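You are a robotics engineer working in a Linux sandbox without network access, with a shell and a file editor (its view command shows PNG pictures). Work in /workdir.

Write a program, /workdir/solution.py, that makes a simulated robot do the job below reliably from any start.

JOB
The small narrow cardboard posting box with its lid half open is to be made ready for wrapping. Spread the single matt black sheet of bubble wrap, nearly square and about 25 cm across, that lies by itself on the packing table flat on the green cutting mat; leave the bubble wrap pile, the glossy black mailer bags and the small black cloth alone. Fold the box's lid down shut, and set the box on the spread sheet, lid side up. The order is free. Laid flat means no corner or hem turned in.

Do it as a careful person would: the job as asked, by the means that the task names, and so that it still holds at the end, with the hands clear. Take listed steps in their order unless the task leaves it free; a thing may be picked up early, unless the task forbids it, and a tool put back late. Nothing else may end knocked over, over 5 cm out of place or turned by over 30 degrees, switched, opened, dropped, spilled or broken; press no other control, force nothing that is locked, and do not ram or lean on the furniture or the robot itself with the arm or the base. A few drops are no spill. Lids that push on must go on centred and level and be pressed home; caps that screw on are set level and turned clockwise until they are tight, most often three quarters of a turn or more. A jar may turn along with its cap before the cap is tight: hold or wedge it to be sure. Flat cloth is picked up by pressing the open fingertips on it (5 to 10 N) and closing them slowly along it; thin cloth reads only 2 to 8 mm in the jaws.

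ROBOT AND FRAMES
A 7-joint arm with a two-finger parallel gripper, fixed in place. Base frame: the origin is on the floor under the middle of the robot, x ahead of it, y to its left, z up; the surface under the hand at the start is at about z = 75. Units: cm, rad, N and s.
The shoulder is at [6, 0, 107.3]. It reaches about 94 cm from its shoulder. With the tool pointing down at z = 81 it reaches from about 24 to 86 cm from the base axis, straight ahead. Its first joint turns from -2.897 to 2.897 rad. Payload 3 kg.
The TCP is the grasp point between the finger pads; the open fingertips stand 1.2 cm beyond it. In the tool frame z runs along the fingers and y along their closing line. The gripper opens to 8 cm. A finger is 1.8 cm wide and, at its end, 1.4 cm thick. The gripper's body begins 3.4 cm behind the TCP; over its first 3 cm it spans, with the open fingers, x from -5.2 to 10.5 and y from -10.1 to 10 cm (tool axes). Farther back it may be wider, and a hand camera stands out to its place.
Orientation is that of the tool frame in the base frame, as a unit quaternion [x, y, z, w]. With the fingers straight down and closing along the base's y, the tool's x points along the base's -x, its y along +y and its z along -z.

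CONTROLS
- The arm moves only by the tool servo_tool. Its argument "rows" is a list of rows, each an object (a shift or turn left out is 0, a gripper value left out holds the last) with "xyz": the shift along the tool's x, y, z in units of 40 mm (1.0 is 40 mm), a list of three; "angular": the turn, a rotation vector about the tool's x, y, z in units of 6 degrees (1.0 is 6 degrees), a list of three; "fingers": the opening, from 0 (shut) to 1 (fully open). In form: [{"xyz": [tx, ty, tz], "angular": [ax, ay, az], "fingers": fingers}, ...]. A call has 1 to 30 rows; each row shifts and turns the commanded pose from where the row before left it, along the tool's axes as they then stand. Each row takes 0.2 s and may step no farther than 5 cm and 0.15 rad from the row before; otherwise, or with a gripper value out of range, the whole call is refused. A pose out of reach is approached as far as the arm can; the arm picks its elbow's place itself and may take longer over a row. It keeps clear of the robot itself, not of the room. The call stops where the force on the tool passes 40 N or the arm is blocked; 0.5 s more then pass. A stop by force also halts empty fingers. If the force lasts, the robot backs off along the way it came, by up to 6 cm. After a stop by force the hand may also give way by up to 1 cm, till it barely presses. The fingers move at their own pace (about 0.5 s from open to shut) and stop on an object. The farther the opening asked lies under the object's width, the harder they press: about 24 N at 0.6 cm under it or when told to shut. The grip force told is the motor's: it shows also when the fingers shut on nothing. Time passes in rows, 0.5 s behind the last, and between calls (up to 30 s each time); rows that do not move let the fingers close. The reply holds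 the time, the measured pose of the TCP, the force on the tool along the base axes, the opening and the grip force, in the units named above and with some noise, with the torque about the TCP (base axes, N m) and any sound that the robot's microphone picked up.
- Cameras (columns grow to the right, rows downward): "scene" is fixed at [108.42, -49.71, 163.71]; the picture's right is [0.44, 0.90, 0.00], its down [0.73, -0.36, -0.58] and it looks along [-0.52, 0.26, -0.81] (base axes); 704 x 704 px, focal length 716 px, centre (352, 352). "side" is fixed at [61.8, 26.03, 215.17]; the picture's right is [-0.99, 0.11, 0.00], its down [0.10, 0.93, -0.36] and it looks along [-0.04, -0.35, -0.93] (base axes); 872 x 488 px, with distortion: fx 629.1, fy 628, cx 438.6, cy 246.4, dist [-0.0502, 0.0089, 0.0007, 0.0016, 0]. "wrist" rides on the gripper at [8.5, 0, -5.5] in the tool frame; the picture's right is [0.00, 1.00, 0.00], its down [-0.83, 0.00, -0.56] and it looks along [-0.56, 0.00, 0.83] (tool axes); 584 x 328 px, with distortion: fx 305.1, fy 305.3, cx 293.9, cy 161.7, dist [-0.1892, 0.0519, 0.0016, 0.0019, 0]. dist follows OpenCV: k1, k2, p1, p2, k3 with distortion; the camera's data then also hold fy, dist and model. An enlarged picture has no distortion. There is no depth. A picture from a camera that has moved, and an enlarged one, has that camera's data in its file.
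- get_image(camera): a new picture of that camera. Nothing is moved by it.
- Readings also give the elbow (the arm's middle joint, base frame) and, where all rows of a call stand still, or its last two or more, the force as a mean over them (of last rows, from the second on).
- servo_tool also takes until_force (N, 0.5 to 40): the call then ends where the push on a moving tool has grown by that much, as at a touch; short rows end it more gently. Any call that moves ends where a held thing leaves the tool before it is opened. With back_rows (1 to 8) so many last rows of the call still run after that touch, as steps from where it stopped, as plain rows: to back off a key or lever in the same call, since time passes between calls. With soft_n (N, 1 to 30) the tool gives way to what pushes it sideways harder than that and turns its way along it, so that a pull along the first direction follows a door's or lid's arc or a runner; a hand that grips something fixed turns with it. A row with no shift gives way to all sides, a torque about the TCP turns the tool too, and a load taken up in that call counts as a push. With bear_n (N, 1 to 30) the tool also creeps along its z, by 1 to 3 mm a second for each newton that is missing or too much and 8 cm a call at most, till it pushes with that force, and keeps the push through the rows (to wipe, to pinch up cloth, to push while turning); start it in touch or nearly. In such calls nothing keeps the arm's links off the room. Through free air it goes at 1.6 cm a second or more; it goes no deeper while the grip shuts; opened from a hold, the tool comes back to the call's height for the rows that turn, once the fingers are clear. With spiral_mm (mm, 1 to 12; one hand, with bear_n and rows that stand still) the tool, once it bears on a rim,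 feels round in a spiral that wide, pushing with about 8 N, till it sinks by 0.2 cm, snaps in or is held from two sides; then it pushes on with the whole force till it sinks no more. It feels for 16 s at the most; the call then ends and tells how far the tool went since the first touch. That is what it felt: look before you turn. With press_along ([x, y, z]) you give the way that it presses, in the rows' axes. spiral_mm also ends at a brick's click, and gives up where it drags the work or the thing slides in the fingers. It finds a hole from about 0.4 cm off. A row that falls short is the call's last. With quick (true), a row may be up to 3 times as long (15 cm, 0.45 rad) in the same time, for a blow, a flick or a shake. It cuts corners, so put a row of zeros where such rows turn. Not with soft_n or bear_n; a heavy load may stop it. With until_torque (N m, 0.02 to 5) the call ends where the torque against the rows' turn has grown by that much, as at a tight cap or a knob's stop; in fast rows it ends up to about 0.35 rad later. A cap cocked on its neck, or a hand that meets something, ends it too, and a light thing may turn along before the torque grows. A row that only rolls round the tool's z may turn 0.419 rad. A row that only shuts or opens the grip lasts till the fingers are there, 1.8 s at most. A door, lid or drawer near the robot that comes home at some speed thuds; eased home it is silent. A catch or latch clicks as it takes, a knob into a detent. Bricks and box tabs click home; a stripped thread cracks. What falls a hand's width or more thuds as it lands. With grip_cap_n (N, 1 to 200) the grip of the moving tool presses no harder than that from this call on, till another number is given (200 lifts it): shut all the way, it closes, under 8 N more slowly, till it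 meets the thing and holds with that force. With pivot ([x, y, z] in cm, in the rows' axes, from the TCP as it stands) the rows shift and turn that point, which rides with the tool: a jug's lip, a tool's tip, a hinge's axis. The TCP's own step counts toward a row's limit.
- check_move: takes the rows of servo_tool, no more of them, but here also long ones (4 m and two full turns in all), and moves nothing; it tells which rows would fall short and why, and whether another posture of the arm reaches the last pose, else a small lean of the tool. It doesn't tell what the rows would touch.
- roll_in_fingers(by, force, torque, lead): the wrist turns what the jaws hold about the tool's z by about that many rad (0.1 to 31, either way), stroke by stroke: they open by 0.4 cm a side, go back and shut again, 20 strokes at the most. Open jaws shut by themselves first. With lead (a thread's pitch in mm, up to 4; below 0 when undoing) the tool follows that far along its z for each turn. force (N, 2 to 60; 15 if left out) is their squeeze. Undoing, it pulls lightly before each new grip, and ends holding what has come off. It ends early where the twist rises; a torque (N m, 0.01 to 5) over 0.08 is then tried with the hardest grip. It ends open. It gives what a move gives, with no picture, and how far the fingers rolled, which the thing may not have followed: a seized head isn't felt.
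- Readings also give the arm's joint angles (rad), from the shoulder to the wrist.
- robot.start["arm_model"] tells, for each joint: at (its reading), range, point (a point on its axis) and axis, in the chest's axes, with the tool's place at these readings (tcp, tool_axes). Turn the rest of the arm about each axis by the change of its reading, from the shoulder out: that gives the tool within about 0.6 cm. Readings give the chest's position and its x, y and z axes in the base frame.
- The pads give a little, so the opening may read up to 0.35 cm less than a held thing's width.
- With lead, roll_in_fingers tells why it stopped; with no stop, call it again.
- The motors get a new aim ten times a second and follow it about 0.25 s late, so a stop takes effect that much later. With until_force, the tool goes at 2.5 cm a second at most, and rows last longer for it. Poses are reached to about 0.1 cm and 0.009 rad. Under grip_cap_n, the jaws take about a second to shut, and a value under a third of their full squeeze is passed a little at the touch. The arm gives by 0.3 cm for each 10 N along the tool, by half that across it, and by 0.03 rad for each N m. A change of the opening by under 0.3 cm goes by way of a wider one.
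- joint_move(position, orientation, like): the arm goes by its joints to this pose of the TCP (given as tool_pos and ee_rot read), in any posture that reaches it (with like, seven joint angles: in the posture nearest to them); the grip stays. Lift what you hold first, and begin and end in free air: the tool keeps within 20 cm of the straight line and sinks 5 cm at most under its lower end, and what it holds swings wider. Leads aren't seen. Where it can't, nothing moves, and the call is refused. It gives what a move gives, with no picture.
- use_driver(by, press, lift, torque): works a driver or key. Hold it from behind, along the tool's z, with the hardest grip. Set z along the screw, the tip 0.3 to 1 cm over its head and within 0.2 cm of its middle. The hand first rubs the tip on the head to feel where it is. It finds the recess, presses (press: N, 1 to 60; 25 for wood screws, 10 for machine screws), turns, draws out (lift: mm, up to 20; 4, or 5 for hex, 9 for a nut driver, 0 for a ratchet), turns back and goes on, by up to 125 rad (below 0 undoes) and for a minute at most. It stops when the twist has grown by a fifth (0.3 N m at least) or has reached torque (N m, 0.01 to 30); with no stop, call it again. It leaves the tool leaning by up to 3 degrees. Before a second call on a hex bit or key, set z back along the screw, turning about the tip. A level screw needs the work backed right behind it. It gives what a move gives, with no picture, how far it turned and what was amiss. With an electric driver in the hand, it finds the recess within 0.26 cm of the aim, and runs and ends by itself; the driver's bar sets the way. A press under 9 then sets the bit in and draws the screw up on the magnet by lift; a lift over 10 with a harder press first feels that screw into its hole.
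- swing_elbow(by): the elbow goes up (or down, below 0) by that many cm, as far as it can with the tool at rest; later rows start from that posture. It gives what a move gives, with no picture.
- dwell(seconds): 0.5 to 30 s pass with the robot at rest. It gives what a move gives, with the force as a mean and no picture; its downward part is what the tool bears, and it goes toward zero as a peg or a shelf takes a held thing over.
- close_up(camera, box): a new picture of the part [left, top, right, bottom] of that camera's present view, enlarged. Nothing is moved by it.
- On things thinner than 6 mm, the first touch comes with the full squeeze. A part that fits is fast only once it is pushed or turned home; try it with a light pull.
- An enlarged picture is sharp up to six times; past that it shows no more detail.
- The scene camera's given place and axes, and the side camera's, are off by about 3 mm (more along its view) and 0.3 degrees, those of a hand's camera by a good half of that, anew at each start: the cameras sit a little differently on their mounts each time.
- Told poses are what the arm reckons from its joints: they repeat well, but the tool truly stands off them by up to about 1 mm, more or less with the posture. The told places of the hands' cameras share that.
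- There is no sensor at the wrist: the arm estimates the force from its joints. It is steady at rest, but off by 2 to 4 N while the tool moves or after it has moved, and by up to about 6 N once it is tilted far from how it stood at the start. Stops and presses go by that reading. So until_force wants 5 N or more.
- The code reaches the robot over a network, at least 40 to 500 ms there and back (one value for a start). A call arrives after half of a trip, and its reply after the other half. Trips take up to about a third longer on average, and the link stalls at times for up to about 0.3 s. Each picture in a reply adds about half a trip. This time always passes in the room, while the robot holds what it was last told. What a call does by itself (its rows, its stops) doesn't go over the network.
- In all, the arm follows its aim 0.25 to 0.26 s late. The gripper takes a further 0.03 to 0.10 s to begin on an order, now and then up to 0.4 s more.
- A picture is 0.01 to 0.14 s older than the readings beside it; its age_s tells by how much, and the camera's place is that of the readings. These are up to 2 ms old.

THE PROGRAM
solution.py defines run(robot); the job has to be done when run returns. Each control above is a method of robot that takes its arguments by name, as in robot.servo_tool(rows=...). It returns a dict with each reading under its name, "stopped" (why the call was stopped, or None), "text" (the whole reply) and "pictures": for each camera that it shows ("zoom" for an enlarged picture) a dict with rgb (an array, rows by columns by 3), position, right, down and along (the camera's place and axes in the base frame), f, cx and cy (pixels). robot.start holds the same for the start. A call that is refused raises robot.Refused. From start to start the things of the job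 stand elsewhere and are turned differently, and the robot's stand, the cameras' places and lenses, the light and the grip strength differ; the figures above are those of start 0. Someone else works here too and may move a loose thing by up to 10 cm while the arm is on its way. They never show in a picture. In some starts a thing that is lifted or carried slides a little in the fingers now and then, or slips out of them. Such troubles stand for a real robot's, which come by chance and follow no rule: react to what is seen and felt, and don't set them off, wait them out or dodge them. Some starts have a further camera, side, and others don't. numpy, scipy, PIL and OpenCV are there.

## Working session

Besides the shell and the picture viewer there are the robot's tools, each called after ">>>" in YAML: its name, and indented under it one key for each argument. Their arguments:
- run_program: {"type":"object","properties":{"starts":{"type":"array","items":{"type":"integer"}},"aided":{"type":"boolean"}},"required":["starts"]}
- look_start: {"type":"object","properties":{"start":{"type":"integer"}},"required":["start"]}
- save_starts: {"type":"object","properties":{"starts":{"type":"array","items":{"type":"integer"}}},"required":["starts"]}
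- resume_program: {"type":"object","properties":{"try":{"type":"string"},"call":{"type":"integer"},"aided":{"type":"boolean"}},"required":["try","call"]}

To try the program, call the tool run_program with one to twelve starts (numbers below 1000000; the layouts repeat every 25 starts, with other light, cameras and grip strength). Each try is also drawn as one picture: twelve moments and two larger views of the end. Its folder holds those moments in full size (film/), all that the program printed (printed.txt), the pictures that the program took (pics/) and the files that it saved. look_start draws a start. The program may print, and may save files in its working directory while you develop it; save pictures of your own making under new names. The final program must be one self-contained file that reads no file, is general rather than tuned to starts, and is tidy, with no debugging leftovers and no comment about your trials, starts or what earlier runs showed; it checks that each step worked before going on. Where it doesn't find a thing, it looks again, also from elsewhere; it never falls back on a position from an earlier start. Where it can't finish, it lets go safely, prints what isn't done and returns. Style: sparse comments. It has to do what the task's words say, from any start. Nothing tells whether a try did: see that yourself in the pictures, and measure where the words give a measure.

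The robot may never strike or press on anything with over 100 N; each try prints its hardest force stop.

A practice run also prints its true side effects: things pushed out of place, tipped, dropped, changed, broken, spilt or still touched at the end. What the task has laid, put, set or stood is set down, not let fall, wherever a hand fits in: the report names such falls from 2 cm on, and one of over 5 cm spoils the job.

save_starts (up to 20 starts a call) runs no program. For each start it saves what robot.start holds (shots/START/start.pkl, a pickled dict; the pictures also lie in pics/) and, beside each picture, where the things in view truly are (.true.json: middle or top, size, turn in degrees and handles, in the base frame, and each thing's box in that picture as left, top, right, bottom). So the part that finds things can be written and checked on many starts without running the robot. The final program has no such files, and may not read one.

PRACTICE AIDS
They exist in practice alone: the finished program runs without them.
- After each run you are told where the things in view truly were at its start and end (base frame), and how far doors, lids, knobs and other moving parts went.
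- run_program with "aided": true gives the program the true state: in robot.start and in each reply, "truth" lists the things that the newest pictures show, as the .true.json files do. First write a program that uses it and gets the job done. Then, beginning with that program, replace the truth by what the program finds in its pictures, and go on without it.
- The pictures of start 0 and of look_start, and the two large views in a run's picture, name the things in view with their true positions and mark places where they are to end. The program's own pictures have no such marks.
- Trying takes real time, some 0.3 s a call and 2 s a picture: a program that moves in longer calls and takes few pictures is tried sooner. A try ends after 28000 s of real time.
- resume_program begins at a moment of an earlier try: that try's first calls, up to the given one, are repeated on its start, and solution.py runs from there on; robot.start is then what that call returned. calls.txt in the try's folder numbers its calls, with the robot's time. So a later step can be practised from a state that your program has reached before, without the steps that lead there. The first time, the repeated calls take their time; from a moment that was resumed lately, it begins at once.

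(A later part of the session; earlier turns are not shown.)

```bash
cd /workdir && cat dev/vis.py
```

```text
"""Shut the posting box, spread the bubble wrap sheet on the mat and set the box on it."""
from dataclasses import dataclass
from itertools import chain

import cv2
import numpy as np
from scipy.ndimage import map_coordinates
from scipy.optimize import minimize
from scipy.spatial.transform import Rotation

# Lengths are in cm; heights are taken from the table top.
TABLE = 75.0
UP = np.array([0.0, 0.0, 1.0])
DOWN = np.diag([-1.0, 1.0, -1.0])
CAMERA = np.array([8.5, 0.0, -5.5])
OPEN, PINCHED = 8.0, 0.15
HALF_OPEN, TUCKED = 0.4, 1.15
SHEET = np.array([25.0, 22.5])
BOX = np.array([16.9, 6.2])
WALL, HINGE, LID, FLAP = 3.55, np.array([-2.95, 3.75]), 5.75, 2.75
CELL = 0.5
GRID = np.stack(np.meshgrid(np.arange(10, 110, CELL), np.arange(-55, 50, CELL)), -1)
REACH = np.abs(np.linalg.norm(GRID, axis=-1) - 58) < 32
LOOKOUTS = [(42, 7), (70, -8), (70, 14), (44, -18), (78, -26), (44, 26)]
# Camera stances: height, distance behind the place looked at, and the hand's tilt.
HIGH, OVER, LOW = (46, 10, -0.4), (39, 9, -0.3), (21, 10.2, -0.2)
TOP, SIDE = (24, 10, -0.15), (30, 9.7, -0.15)


def axes(yaw):
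    return np.array([[np.cos(yaw), np.sin(yaw)], [-np.sin(yaw), np.cos(yaw)]])


def wrap(angle, period=np.pi):
    return (angle + period / 2) % period - period / 2


def at(xy, height):
    xy = np.asarray(xy, float)
    return np.concatenate([xy, np.full(xy.shape[:-1] + (1,), TABLE + height)], -1)


def above(value, limit, width):
    return np.clip(0.5 + (value - limit) / width, 0, 1)


@dataclass
class Patch:
    """A rectangle lying on the table."""
    centre: np.ndarray
    yaw: float
    size: np.ndarray

    def corners(self):
        return at(self.centre + np.array([[1, 1], [-1, 1], [-1, -1], [1, -1]]) * self.size / 2 @ axes(self.yaw), 0.2)

    def distance(self, xy):
        return (np.abs((xy - self.centre) @ axes(self.yaw).T) - self.size / 2).max(-1)

    def near(self, other, distance, angle):
        return np.linalg.norm(self.centre - other.centre) < distance and abs(wrap(self.yaw - other.yaw)) < angle


@dataclass
class Box:
    """The posting box: facing points to its front wall, lid is the lid's rise, flap the tuck flap's bend."""
    centre: np.ndarray
    facing: float
    lid: float
    flap: float
    base: float

    @property
    def front(self):
        return np.append(axes(self.facing)[0], 0)

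    @property
    def footprint(self):
        return Patch(self.centre, wrap(self.facing + np.pi / 2), BOX)

    def corners(self):
        rim = HINGE + LID * axes(self.lid)[0]
        tip = rim + FLAP * axes(self.lid - self.flap)[0]
        end, side = BOX / 2
        half = np.array([[-side, end, 0], [side, end, 0], [-side, end - 0.1, HINGE[1]], [side, end, WALL],
                         [rim[0], end - 0.15, rim[1]], [tip[0], end - 1.7, tip[1]]])
        local = np.vstack([half, half * [1, -1, 1]])
        return np.column_stack([self.centre + local[:, :2] @ axes(self.facing), TABLE + self.base + local[:, 2]])


def colours(rgb, blur):
    """Brightness and the red and blue tints of each pixel."""
    red, green, blue = cv2.split(cv2.GaussianBlur(rgb.astype(np.float32), (0, 0), blur) + 2)
    return green, np.log(red / green), np.log(blue / green)


def table_colour(pictures):
    """The commonest dark grey, which is the table top's."""
    level, red, blue = np.concatenate([np.reshape(colours(p["rgb"], 2), (3, -1)) for p in pictures], 1)
    dark = (level > 25) & (level < 110) & (np.abs(red) < 0.25) & (np.abs(blue) < 0.25)
    counts, reds, blues = np.histogram2d(red[dark], blue[dark], 100, [[-0.25, 0.25]] * 2)
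    i, j = np.unravel_index(cv2.GaussianBlur(counts, (0, 0), 1.2).argmax(), counts.shape)
    near = dark & (np.hypot(red - reds[i], blue - blues[j]) < 0.025)
    return [float(np.median(channel[near])) for channel in (level, red, blue)]


class View:
    """A hand camera picture, with layers that tell how like each material its pixels are."""

    def __init__(self, picture, hiding, grey):
        self.camera = picture
        self.seen = np.ones(picture["rgb"].shape[:2], np.float32)
        for body in hiding:
            cv2.fillPoly(self.seen, [self.outline(body).astype(np.int32)], 0)
        level, red, blue = colours(picture["rgb"], 0.6)
        level, red, blue = level / grey[0], red - grey[1], blue - grey[2]
        tan = above(red - blue, 0.22, 0.12) * above(-red, -0.3, 0.08) * above(red, 0.02, 0.06)
        card = np.maximum(tan * (0.65 + 0.35 * above(level, 1.3, 0.6)), 0.5 * above(-level, -0.4, 0.2))
        level, red, blue = colours(picture["rgb"], 1.2)
        level, red, blue = level / grey[0], red - grey[1], blue - grey[2]
        green = above(-red - blue, 0.24, 0.12) * above(-red, 0.12, 0.1) * above(level, 0.55, 0.3)
        dark = (1 - green) * above(blue - red, -0.12, 0.1) * above(-level, -1.8, 0.4)
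        sheet = dark * above(blue - red, 0.045, 0.09)
        table = (dark - sheet) * above(level, 0.55, 0.2)
        bare = np.minimum(table + green + above(red, 0.3, 0.08), 1)
        self.layers = {"card": card, "green": green, "dark": dark, "sheet": sheet, "table": table,
                       "seen": self.seen, "bare": bare, "ground": np.minimum(bare + dark, 1)}

    def rays(self, points):
        cam = self.camera
        offset = points - cam["position"]
        depth = np.maximum(offset @ cam["along"], 0.5)
        return np.stack([offset @ cam["right"] / depth, offset @ cam["down"] / depth], -1)

    def pixels(self, rays):
        cam = self.camera
        x, y = np.moveaxis(np.clip(rays, -3, 3), -1, 0)
        if cam.get("dist") is not None:
            k1, k2, p1, p2, k3 = cam["dist"]
            r = x * x + y * y
            x, y = x * k + 2 * p1 * x * y + p2 * (r + 2 * x * x), y * k + p1 * (r + 2 * y * y) + 2 * p2 * x * y
        return np.stack([cam["cx"] + cam["f"] * x, cam["cy"] + cam.get("fy", cam["f"]) * y], -1)

    def outline(self, corners):
        """The silhouette of a convex body, as closely spaced pixels."""
        rays = self.rays(corners)
        order = cv2.convexHull(rays.astype(np.float32), returnPoints=False)[:, 0]
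        hull = rays[np.append(order, order[0])]
        run = np.append(0, np.cumsum(np.linalg.norm(np.diff(hull, axis=0), axis=1)))
        steps = np.union1d(run, np.linspace(0, run[-1], 1000))
        return self.pixels(np.column_stack([np.interp(steps, run, axis) for axis in hull.T]))

    def sample(self, layer, points):
        """The layer's values at a 2-D array of points, and whether each is in sight."""
        pixels = self.pixels(self.rays(points)).astype(np.float32) - 0.5
        seen = cv2.remap(self.seen, pixels, None, cv2.INTER_LINEAR)
        return cv2.remap(self.layers[layer], pixels, None, cv2.INTER_LINEAR) * seen, seen

    def mean(self, layer, patch):
        spots = np.stack(np.meshgrid(*np.linspace(-patch.size / 2, patch.size / 2, 20).T), -1)
        return self.sample(layer, at(patch.centre + spots @ axes(patch.yaw), 0.2))[0].mean()

    def contrast(self, layer, thing):
        """How much more of the layer lies inside the thing's silhouette than just round it."""
        inside = cv2.fillPoly(np.zeros_like(self.seen), [self.outline(thing.corners()).astype(np.int32)], 1)
        rim = cv2.dilate(inside, np.ones((15, 15))) - inside
        inner, outer = ((self.layers[layer] * self.seen * zone).sum() / max((self.seen * zone).sum(), 1)
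                        for zone in (inside, rim))
        return inner - outer


def plan(views, layer, height=0.2):
    """The layer on GRID as if seen from straight above, and where it is in sight."""
    total, seen = np.sum([view.sample(layer, at(GRID, height)) for view in views], 0)
    return total / np.maximum(seen, 1), np.minimum(seen, 1)


def search(views, layer, around, size, gap, height, cost=0.0):
    """The rectangle most like one layer with another all round it, and a score of up to 1."""
    (inner, seen), (outer, _) = plan(views, layer, height), plan(views, around, height)
    span = np.arange(-22, 22.1, CELL)
    offsets = np.stack(np.meshgrid(span, span), -1)
    found, best = None, -np.inf
    for yaw in np.radians(np.arange(-90, 90, 7.5)):
        distance = Patch(np.zeros(2), yaw, size).distance(offsets)
        score = np.where(REACH, -1.0, -np.inf) - cost
        for value, zone, least in ((inner, distance < 0, 0.8), (outer, np.abs(distance - gap - 1) < 1, 0.6)):
            kernel = zone.astype(np.float32) / zone.sum()
            mean, share = (cv2.filter2D(a, -1, kernel, borderType=cv2.BORDER_CONSTANT) for a in (value, seen))
            score = score + mean / np.maximum(share, least)
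        if score.max() > best:
            found, best = Patch(GRID.reshape(-1, 2)[score.argmax()], yaw, size), score.max()
    return found, best


def spot_box(view):
    rough, score = search([view], "card", "ground", np.array([15, 5]), 2.5, 3.5)
    return rough if score > 0.7 else None


def spot_sheet(views):
    rough, score = search(views, "sheet", "bare", SHEET - 1, 1, 0.2)
    return rough if score > 0.45 else None


def fit(views, layer, build, guesses, scales):
    """The thing build(parameters) whose silhouettes cover the layer best."""
    sums = [np.pad(np.cumsum((2 * view.layers[layer] - 1) * view.seen, 1), ((1, 1), (1, 0))) for view in views]

    def loss(scaled):
        corners, total = build(scaled * scales).corners(), 0.0
        for view, rows in zip(views, sums):
            edge = view.outline(corners)
            x, y = (edge[1:] + edge[:-1]).T / 2
            total -= map_coordinates(rows, [y + 0.5, x], order=1, mode="nearest") @ np.diff(edge[:, 1])
        return total

    def descend(scaled):
        for size in (1.0, 0.4):
            simplex = scaled + size * np.vstack([0 * scaled, np.eye(len(scaled))])
            scaled = minimize(loss, scaled, method="Nelder-Mead",
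                              options={"initial_simplex": simplex, "xatol": 0.02, "fatol": 0.5}).x
        return scaled

    return build(min((descend(np.asarray(guess) / scales) for guess in guesses), key=loss) * scales)


def fit_patch(view, layer, rough):
    patch = fit([view], layer, lambda p: Patch(p[:2], p[2], np.abs(p[3:])),
                [[*rough.centre, rough.yaw, *rough.size]], np.array([1, 1, 0.06, 1, 1]))
    if patch.size[0] < patch.size[1]:
        return Patch(patch.centre, wrap(patch.yaw + np.pi / 2), patch.size[::-1])
    return patch


def fit_box(views, rough, base):
    """Place and shape of the box, tried both ways round."""
    guesses = [[*rough.centre, rough.yaw + side, lid, 1.5] for side in (-np.pi / 2, np.pi / 2) for lid in (0.1, 0.8)]
    return fit(views, "card", lambda p: Box(p[:2], p[2], np.clip(p[3], 0, 2.2), np.clip(p[4], 0.2, 1.85), base),
               guesses, np.array([0.7, 0.7, 0.06, 0.15, 0.2]))


def track_box(view, box):
    """The place of a box whose shape is known."""
    return fit([view], "card", lambda p: Box(p[:2], p[2], box.lid, box.flap, box.base),
               [[*box.centre, box.facing]], np.array([0.7, 0.7, 0.06]))
```

```bash
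cd /workdir && cat dev/act.py && cat dev/shim.py && cat dev/build.sh
```

```text
class Unfinished(Exception):
    """A step that cannot be done."""


def orientation(yaw, tilt, roll):
    """Fingers down, with the hand camera facing along yaw."""
    return Rotation.from_euler("ZYX", [yaw, -tilt, roll]).as_matrix() @ DOWN


class Arm:
    def __init__(self, robot):
        self.robot = robot
        self.read(robot.start)

    def read(self, reply):
        self.position = np.array(reply["tool_pos"], float)
        self.rotation = Rotation.from_quat(reply["ee_rot"]).as_matrix()
        self.angles = Rotation.from_matrix(self.rotation @ DOWN).as_euler("ZYX") * [1, -1, 1]
        self.gap = reply["finger_gap"]
        return not reply.get("stopped")

    def servo(self, rows, **options):
        return all(self.read(self.robot.servo_tool(rows=rows[i:i + 30], **options)) for i in range(0, len(rows), 30))

    def move(self, points, angles=None, gap=None, step=4.0, turn=0.12, **options):
        """Go through the points, turning on the way to the first; False if something stopped the arm."""
        pose, rows = np.r_[self.position, self.angles], []
        rotation = self.rotation
        for point in np.atleast_2d(points):
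            change = np.r_[point, self.angles if angles is None else angles] - pose
            count = int(max(np.linalg.norm(change[:3]) / step, np.abs(change[3:]).sum() / turn)) + 1
            for _ in range(count):
                pose = pose + change / count
                previous, rotation = rotation, orientation(*pose[3:])
                spin = Rotation.from_matrix(previous.T @ rotation).as_rotvec()
                rows.append({"xyz": (previous.T @ change[:3] / count / 4).tolist(),
                             "angular": (spin / np.radians(6)).tolist()})
        if gap is not None:
            rows[0]["fingers"] = gap / OPEN
        return self.servo(rows, **options)

    def fingers(self, gaps, **options):
        return self.servo([{"fingers": float(gap / OPEN)} for gap in gaps], **options)

    def rise(self, height, **options):
        if self.position[2] < TABLE + height - 1:
            self.move(at(self.position[:2], height), **options)

    def heading(self, yaw):
        """Of the two hand headings along a line, the nearer one that the wrist allows."""
        nearer = self.angles[0] + wrap(yaw - self.angles[0])
        return nearer if abs(nearer) < 1.85 else wrap(yaw)

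    def shot(self):
        """A hand camera picture, and the corners of the fingers that stand in it."""
        picture = self.robot.get_image(camera="wrist")["pictures"]["wrist"]
        finger = np.array([[x, self.gap / 2 + y, z] for x in (-1.15, 1.15)
                           for y, z in ((-0.3, 1.3), (1.4, 1.3), (-0.3, -3.4), (2.6, -3.4))])
        return picture, [self.position + finger * [1, side, 1] @ self.rotation.T for side in (-1, 1)]

    def look(self, xy, yaw, height, back, tilt, aside=0.0):
        """Take a shot from so far above, behind and beside a place."""
        self.rise(12)
        angles = (yaw, tilt, 0)
        eye = at(xy + np.array([-back, aside]) @ axes(yaw), height)
        self.move(eye - orientation(*angles) @ CAMERA, angles, OPEN)
        return self.shot()


class Job:
    def __init__(self, robot):
        self.arm = Arm(robot)
        self.lid_shut = self.sheet_spread = self.box_placed = False
        self.grey = self.overview = self.mat = self.target = self.box = self.sheet = None

    def look(self, *where, hiding=()):
        picture, fingers = self.arm.look(*where)
        return View(picture, [*fingers, *hiding], self.grey)

    def sweep(self):
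        for xy in LOOKOUTS:
            yield self.look(np.array(xy), 0, *HIGH)

    def survey(self):
        """Learn the table's colour, and choose the sheet's place on the free part of the mat."""
        shots = [self.arm.look(np.array(xy), 0, *HIGH) for xy in LOOKOUTS[:2]]
        self.grey = table_colour([picture for picture, _ in shots])
        self.overview = [View(*shot, self.grey) for shot in shots]
        self.box, self.sheet = spot_box(self.overview[1]), spot_sheet(self.overview)
        for view in chain(self.overview[1:], self.sweep()):
            rough, score = search([view], "green", "ground", SHEET, 0, 0.2)
            mat = fit_patch(view, "green", rough)
            if score > 0.4 and np.all(mat.size > 0.85 * SHEET) and view.mean("seen", mat) > 0.75:
                break
        else:
            raise Unfinished("the cutting mat was not found")
        across = axes(mat.yaw)[1]
        right, left = (view.mean("ground", Patch(mat.centre + side * across, mat.yaw, np.array([25, 8])))
                       for side in (-mat.size[1] / 2 - 5, mat.size[1] / 2 + 5))
        shift = max(0.0, (SHEET[1] - mat.size[1]) / 2 + 1.0) * np.sign(left - right)
        self.mat, self.target = mat, Patch(mat.centre + across * shift, wrap(mat.yaw), SHEET)

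    def base(self, xy):
        """The height of what a box stands on there."""
        on_sheet = self.sheet is not None and self.sheet.distance(xy) < 0
        return 0.2 * (self.mat.distance(xy) < 0) + 0.35 * on_sheet

    def find_box(self):
        """Look at the box from above and from both sides."""
        for rough in chain([self.box], map(spot_box, self.sweep())):
            for _ in range(4):
                if rough is None:
                    break
                yaw = self.arm.heading(rough.yaw)
                views = [self.look(rough.centre, yaw, *TOP)]
                aimed, rough = rough, spot_box(views[0])
                if rough is None or not rough.near(aimed, 3.5, 0.25):
                    continue
                views += [self.look(aimed.centre, yaw, *SIDE, aside) for aside in (-9, 9)]
                box = fit_box(views, rough, self.base(rough.centre))
                print("box", box.centre.round(2), np.degrees([box.facing, box.lid, box.flap]).round(1), [round(float(view.contrast("card", box)), 2) for view in views])
                if min(view.contrast("card", box) for view in views) > 0.5:
                    self.box = box.footprint
                    return box
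        raise Unfinished("the posting box was not found")

    def still_there(self, box, view, distance):
        """The box's place in a new view, or None if it has gone from where it was."""
        now = track_box(view, box)
        print("track", (now.centre - box.centre).round(2), np.degrees(now.facing - box.facing).round(1), round(float(view.contrast("card", now)), 2))
        if view.contrast("card", now) > 0.5 and now.footprint.near(box.footprint, distance, 0.15):
            self.box = now.footprint
            return now
        return None

    def squeeze(self, gap):
        self.arm.fingers(np.linspace(OPEN, gap, 4)[1:], grip_cap_n=10)
        for _ in range(4):
            self.arm.fingers([gap] * 2)
            if self.arm.gap < gap + 0.3:
                return True
        return False

    def fold_flap(self, box):
        """Pinch the lid from hinge to tuck flap, so that the flap will go down inside the front wall."""
        arm, yaw = self.arm, self.arm.heading(box.footprint.yaw)
        lean = np.clip(box.lid - 0.26, 0.17, 0.49)
        forward = box.front * np.cos(lean) + UP * np.sin(lean)
        upward = UP * np.cos(lean) - box.front * np.sin(lean)
        angles = (yaw, 0, lean * np.sign(box.front[:2] @ axes(yaw)[1]))
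        grasp = at(box.centre, box.base + HINGE[1]) + box.front * HINGE[0] + forward * 2.75 - upward * 0.5
        arm.move(grasp + upward * 6.5, angles, OPEN)
        if not self.still_there(box, View(*arm.shot(), self.grey), 1.0):
            return None
        arm.move(grasp + upward * 4, angles)
        folded = arm.move(grasp, angles, step=0.6, until_force=10) and self.squeeze(6.1)
        arm.fingers([OPEN] * 3)
        arm.move(grasp + upward * 8, angles)
        return self.still_there(box, self.look(box.centre, yaw, *TOP), 2.0) if folded else None

    def tuck_in(self, box):
        """Squeeze a front wall or flap that stands out back against the box."""
        arm, angles = self.arm, (self.arm.heading(box.footprint.yaw), 0, 0)
        grasp = at(box.centre, box.base + 3) + box.front * 0.8
        arm.move(grasp + UP * 7, angles, OPEN)
        if arm.move(grasp, angles, step=0.6, until_force=10):
            self.squeeze(5.8)
        arm.fingers([OPEN] * 3)
        arm.rise(12)

    def press_lid(self, box):
        """Follow the lid down with the shut fingertips; True if it went all the way."""
        arm, angles = self.arm, (self.arm.heading(box.footprint.yaw), 0, 0)
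        arc = [at(box.centre, box.base + 5.0 + 4.3 * np.sin(rise)) + box.front * (4.3 * np.cos(rise) - 4.2)
               for rise in np.linspace(np.clip(box.lid, 0.15, 1.0), 0.05, 8)]
        arm.move(arc[0] + UP * 2, angles, 0, grip_cap_n=200)
        touched = not (arm.move(arc, angles, until_force=8)
                       and arm.move(arc[-1] - UP * 1.1, angles, step=0.12, until_force=6))
        height = arm.position[2] - TABLE - box.base
        print("press", touched, round(height, 2))
        arm.rise(12)
        return touched and height < 5.35

    def shut_lid(self):
        self.lid_shut, pressed = False, None
        for _ in range(7):
            box = self.find_box()
            if box.lid > HALF_OPEN:
                box = self.fold_flap(box)
                pressed = self.press_lid(box) if box else None
            elif box.flap < TUCKED or pressed is False:
                self.tuck_in(box)
                pressed = None
            elif pressed:
                self.lid_shut = True
                return
            else:
                pressed = self.press_lid(box)

    def carry_box(self, box, goal):
        """Take the shut box by its long walls and set it down at goal; False if it got away."""
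        arm, yaw = self.arm, self.arm.heading(box.footprint.yaw)
        arm.move(at(box.centre, box.base + 8), (yaw, 0, 0), OPEN)
        if not self.still_there(box, View(*arm.shot(), self.grey), 1.0):
            return False
        held = arm.move(at(box.centre, box.base + 2), step=1.0, until_force=10)
        if held:
            arm.fingers([0] * 6, grip_cap_n=8)
            held = abs(arm.gap - BOX[1]) < 0.8
        if held:
            if arm.move(at(box.centre, 4.5), step=1.0):
                way = [at((box.centre + goal.centre) / 2, 5.0), at(goal.centre, 5.5)]
                arm.move(way, (wrap(goal.yaw), 0, 0), step=1.5, turn=0.08)
            self.box = Patch(arm.position[:2], arm.angles[0], BOX)
            if arm.gap > BOX[1] - 1:
                arm.move(at(self.box.centre, self.base(self.box.centre) + 1.5), step=0.3, until_force=6)
            held = abs(arm.gap - BOX[1]) < 0.8
            print("set down", arm.position, arm.gap)
        arm.fingers([OPEN] * 3)
        arm.rise(12, step=1.5)
        return held

    def place_box(self):
        """Set the box along the sheet's middle, where it also holds down the crease of the pinch."""
        set_down = False
        for _ in range(6):
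            box = self.find_box()
            if box.lid > HALF_OPEN or box.flap < TUCKED:
                self.shut_lid()
                box = self.find_box()
            if set_down and box.footprint.near(self.sheet, 2.0, 0.25):
                return
            set_down = self.carry_box(box, self.sheet)

    def clear_box_away(self):
        box = self.find_box()
        room = np.minimum(self.target.distance(GRID), self.sheet.distance(GRID))
        cost = (room < 11) + 0.01 * np.linalg.norm(GRID - box.centre, axis=-1)
        spot, score = search(self.overview, "table", "ground", BOX, 3, 0, cost)
        print("park", spot, score)
        if score < 0.3:
            raise Unfinished("the box is in the sheet's way, and there is no room for it")
        self.carry_box(box, spot)
        self.find_box()

    def box_in_way(self):
        corners = self.box.corners()[:, :2]
        edge = np.linspace(corners, np.roll(corners, 1, 0), 10)
        return min(self.target.distance(edge).min(), self.sheet.distance(edge).min()) < 0.4

    def find_sheet(self):
        """Look at the sheet from above; True if it lies open with all four corners out."""
        hiding = [Box(self.box.centre, self.box.yaw + np.pi / 2, 0, np.pi / 2, 0.5).corners()]
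        for rough in chain([self.sheet], (spot_sheet([view]) for view in self.sweep())):
            for _ in range(3):
                if rough is None:
                    break
                view = self.look(rough.centre, 0, *OVER, hiding=hiding)
                aimed, rough = rough, spot_sheet([view])
                if rough is not None and np.linalg.norm(rough.centre - aimed.centre) < 4:
                    sheet = self.sheet = fit_patch(view, "sheet", rough)
                    corners = Patch(sheet.centre, sheet.yaw, sheet.size - 3).corners()[:, :2]
                    filled = [view.mean("dark", Patch(xy, sheet.yaw, np.array([2, 2]))) for xy in corners]
                    print("sheet", sheet.centre.round(2), np.degrees(sheet.yaw).round(1), sheet.size.round(2), np.round(filled, 2))
                    return min(filled) > 0.6 and np.all(np.abs(sheet.size - SHEET) < 1.8)
        raise Unfinished("the bubble wrap sheet was not found")

    def touch(self, xy, yaw, gap):
        """Lower the fingertips on to the sheet; False if they meet something else first."""
        arm, angles = self.arm, (yaw, 0, 0)
        arm.move(at(xy, 7), angles, gap, step=2.5, grip_cap_n=200)
        if arm.move(at(xy, 2.6), angles, step=1.0, until_force=8):
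            arm.move(at(xy, 0.8), angles, step=0.3, until_force=5.5)
        return arm.position[2] < TABLE + 3

    def carry_sheet(self):
        """Pinch up the sheet's middle, carry it over, and let it open out on the mat."""
        arm, sheet = self.arm, self.sheet
        view = self.look(sheet.centre, 0, *LOW)
        if not fit_patch(view, "sheet", sheet).near(sheet, 1.5, 0.15):
            return
        if self.touch(sheet.centre, wrap(sheet.yaw), 5.5):
            arm.fingers([5.5] * 3 + [*np.linspace(5, 0, 10), 0, 0], bear_n=7)
            print("pinch", arm.position, arm.gap)
            for place in (self.target, sheet):
                if arm.gap < PINCHED or not arm.move(at(arm.position[:2], 18), step=1.5):
                    break
                arm.move(at(place.centre, 18), (wrap(place.yaw), 0, 0), step=2.0)
                print("carried", arm.position, arm.gap)
                self.sheet = Patch(arm.position[:2], arm.angles[0], SHEET)
                if arm.gap < PINCHED or self.touch(place.centre, wrap(place.yaw), None):
                    break
            if arm.position[2] < TABLE + 3:
                arm.fingers([0, 0, *np.linspace(0.6, OPEN, 12)], bear_n=4)
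        arm.fingers([OPEN] * 2)
        arm.rise(12)

    def slide_sheet(self):
        """Move the sheet the last bit under the spread fingertips."""
        arm = self.arm
        if self.touch(self.sheet.centre, wrap(self.sheet.yaw), OPEN):
            arm.fingers([OPEN] * 2, bear_n=5)
            arm.move(np.append(self.target.centre, arm.position[2]), (self.target.yaw, 0, 0),
                     step=0.25, turn=0.02, bear_n=5)
        arm.rise(12)

    def spread_sheet(self):
        slack = 1
        for _ in range(10):
            flat = self.find_sheet()
            if flat and self.sheet.near(self.target, 0.7 * slack, 0.04 * slack):
                self.sheet_spread = True
                return
            if self.box_in_way():
                self.clear_box_away()
            elif flat and self.sheet.near(self.target, 4, 0.3):
                self.slide_sheet()
                slack += 0.4
            else:
                self.carry_sheet()
        raise Unfinished("the sheet does not lie flat in its place")

    def do(self):
        self.survey()
        print("target", self.target)
        self.shut_lid()
        for _ in range(3):
            if not self.sheet_spread:
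                self.spread_sheet()
            if not self.box_placed:
                self.place_box()
            self.shut_lid()
            self.sheet_spread = self.find_sheet() and self.sheet.near(self.target, 2.5, 0.15)
            self.box_placed = self.sheet_spread and self.box.near(self.sheet, 3.0, 0.4)
            if self.box_placed:
                return

    def let_go(self):
        arm = self.arm
        if PINCHED < arm.gap < OPEN - 1:
            arm.move(at(arm.position[:2], 1.0), step=0.5, until_force=6)
        arm.fingers([OPEN] * 3)
        arm.rise(20)


def run(robot):
    job = Job(robot)
    try:
        job.do()
    except (Unfinished, robot.Refused) as reason:
        print("Stopped:", reason)
        job.let_go()
    for done, what in ((job.lid_shut, "the lid is not shut"),
                       (job.sheet_spread, "the sheet is not spread on the mat"),
                       (job.box_placed, "the box is not on the sheet")):
        if not done:
            print("Not done:", what)


import pickle, sys
_run = run
class Spy:
    def __init__(s, robot):
        s._r = robot; s.log = []; s.acc = {}; s.last = robot.start; s.n = 0; s.upd(robot.start)
    def upd(s, o):
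        for t in o.get('truth') or []:
            if t['name'] != 'cutting mat' or 'top' in t: s.acc[t['name']] = t
    def __getattr__(s, k):
        return getattr(s._r, k)
    def servo_tool(s, **kw):
        o = s.last = s._r.servo_tool(**kw); s.n += 1
        with open('trace.txt', 'a') as f:
            print(s.n, sys._getframe(3).f_code.co_name, sys._getframe(4).f_code.co_name, o['clock'], o['tool_pos'], o['ft_force'], o['finger_gap'], o['stopped'], [l for l in o['text'].split('\n') if 'sound' in l.lower() or 'heard' in l.lower()], file=f)
        return o
    def get_image(s, camera):
        o = s._r.get_image(camera=camera); s.upd(o); s.n += 1
        names = [sys._getframe(i).f_code.co_name for i in range(2, 6)]
        tag = [n for n in names if n not in ('look', '<listcomp>', '<genexpr>')][0]
        s.log.append((tag, o['pictures'][camera], o.get('truth'), dict(s.acc), {k: s.last[k] for k in ['tool_pos', 'ee_rot', 'finger_gap', 'clock']}))
        T = {}
        for t in o.get('truth') or []: T.setdefault(t['name'], t)
        line = ''
        if 'posting box lid' in T:
            l = T['posting box lid']; line += ' pivot %s ' % l['pivot']
            line += str({t['name'].replace('box ', ''): t['now'] for t in o['truth'] if 'now' in t and np.linalg.norm(np.array(t['centre']) - l['centre']) < 10 and t['now'] != 90.0 and t['name'] != 'corner tab'})
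        if 'bubble wrap sheet' in T:
            t = T['bubble wrap sheet']; k = np.array(t['own_corners']); e = k[0] - k[1] + k[3] - k[2]
            line += ' sheet %s yaw %.1f top %s open %s' % (t['centre'], np.degrees(np.arctan2(e[1], e[0])), t['top_z'], t['lies_open'])
        with open('trace.txt', 'a') as f: print(s.n, 'PIC', tag, line, file=f)
        return o
def run(robot):
    spy = Spy(robot)
    try:
        _run(spy)
    finally:
        pickle.dump((None, spy.log), open('log.pkl', 'wb'))
#!/bin/bash
cd /workdir; cat dev/vis.py dev/act.py $@ > solution.py; python -c "import ast;ast.parse(open('solution.py').read())"
```

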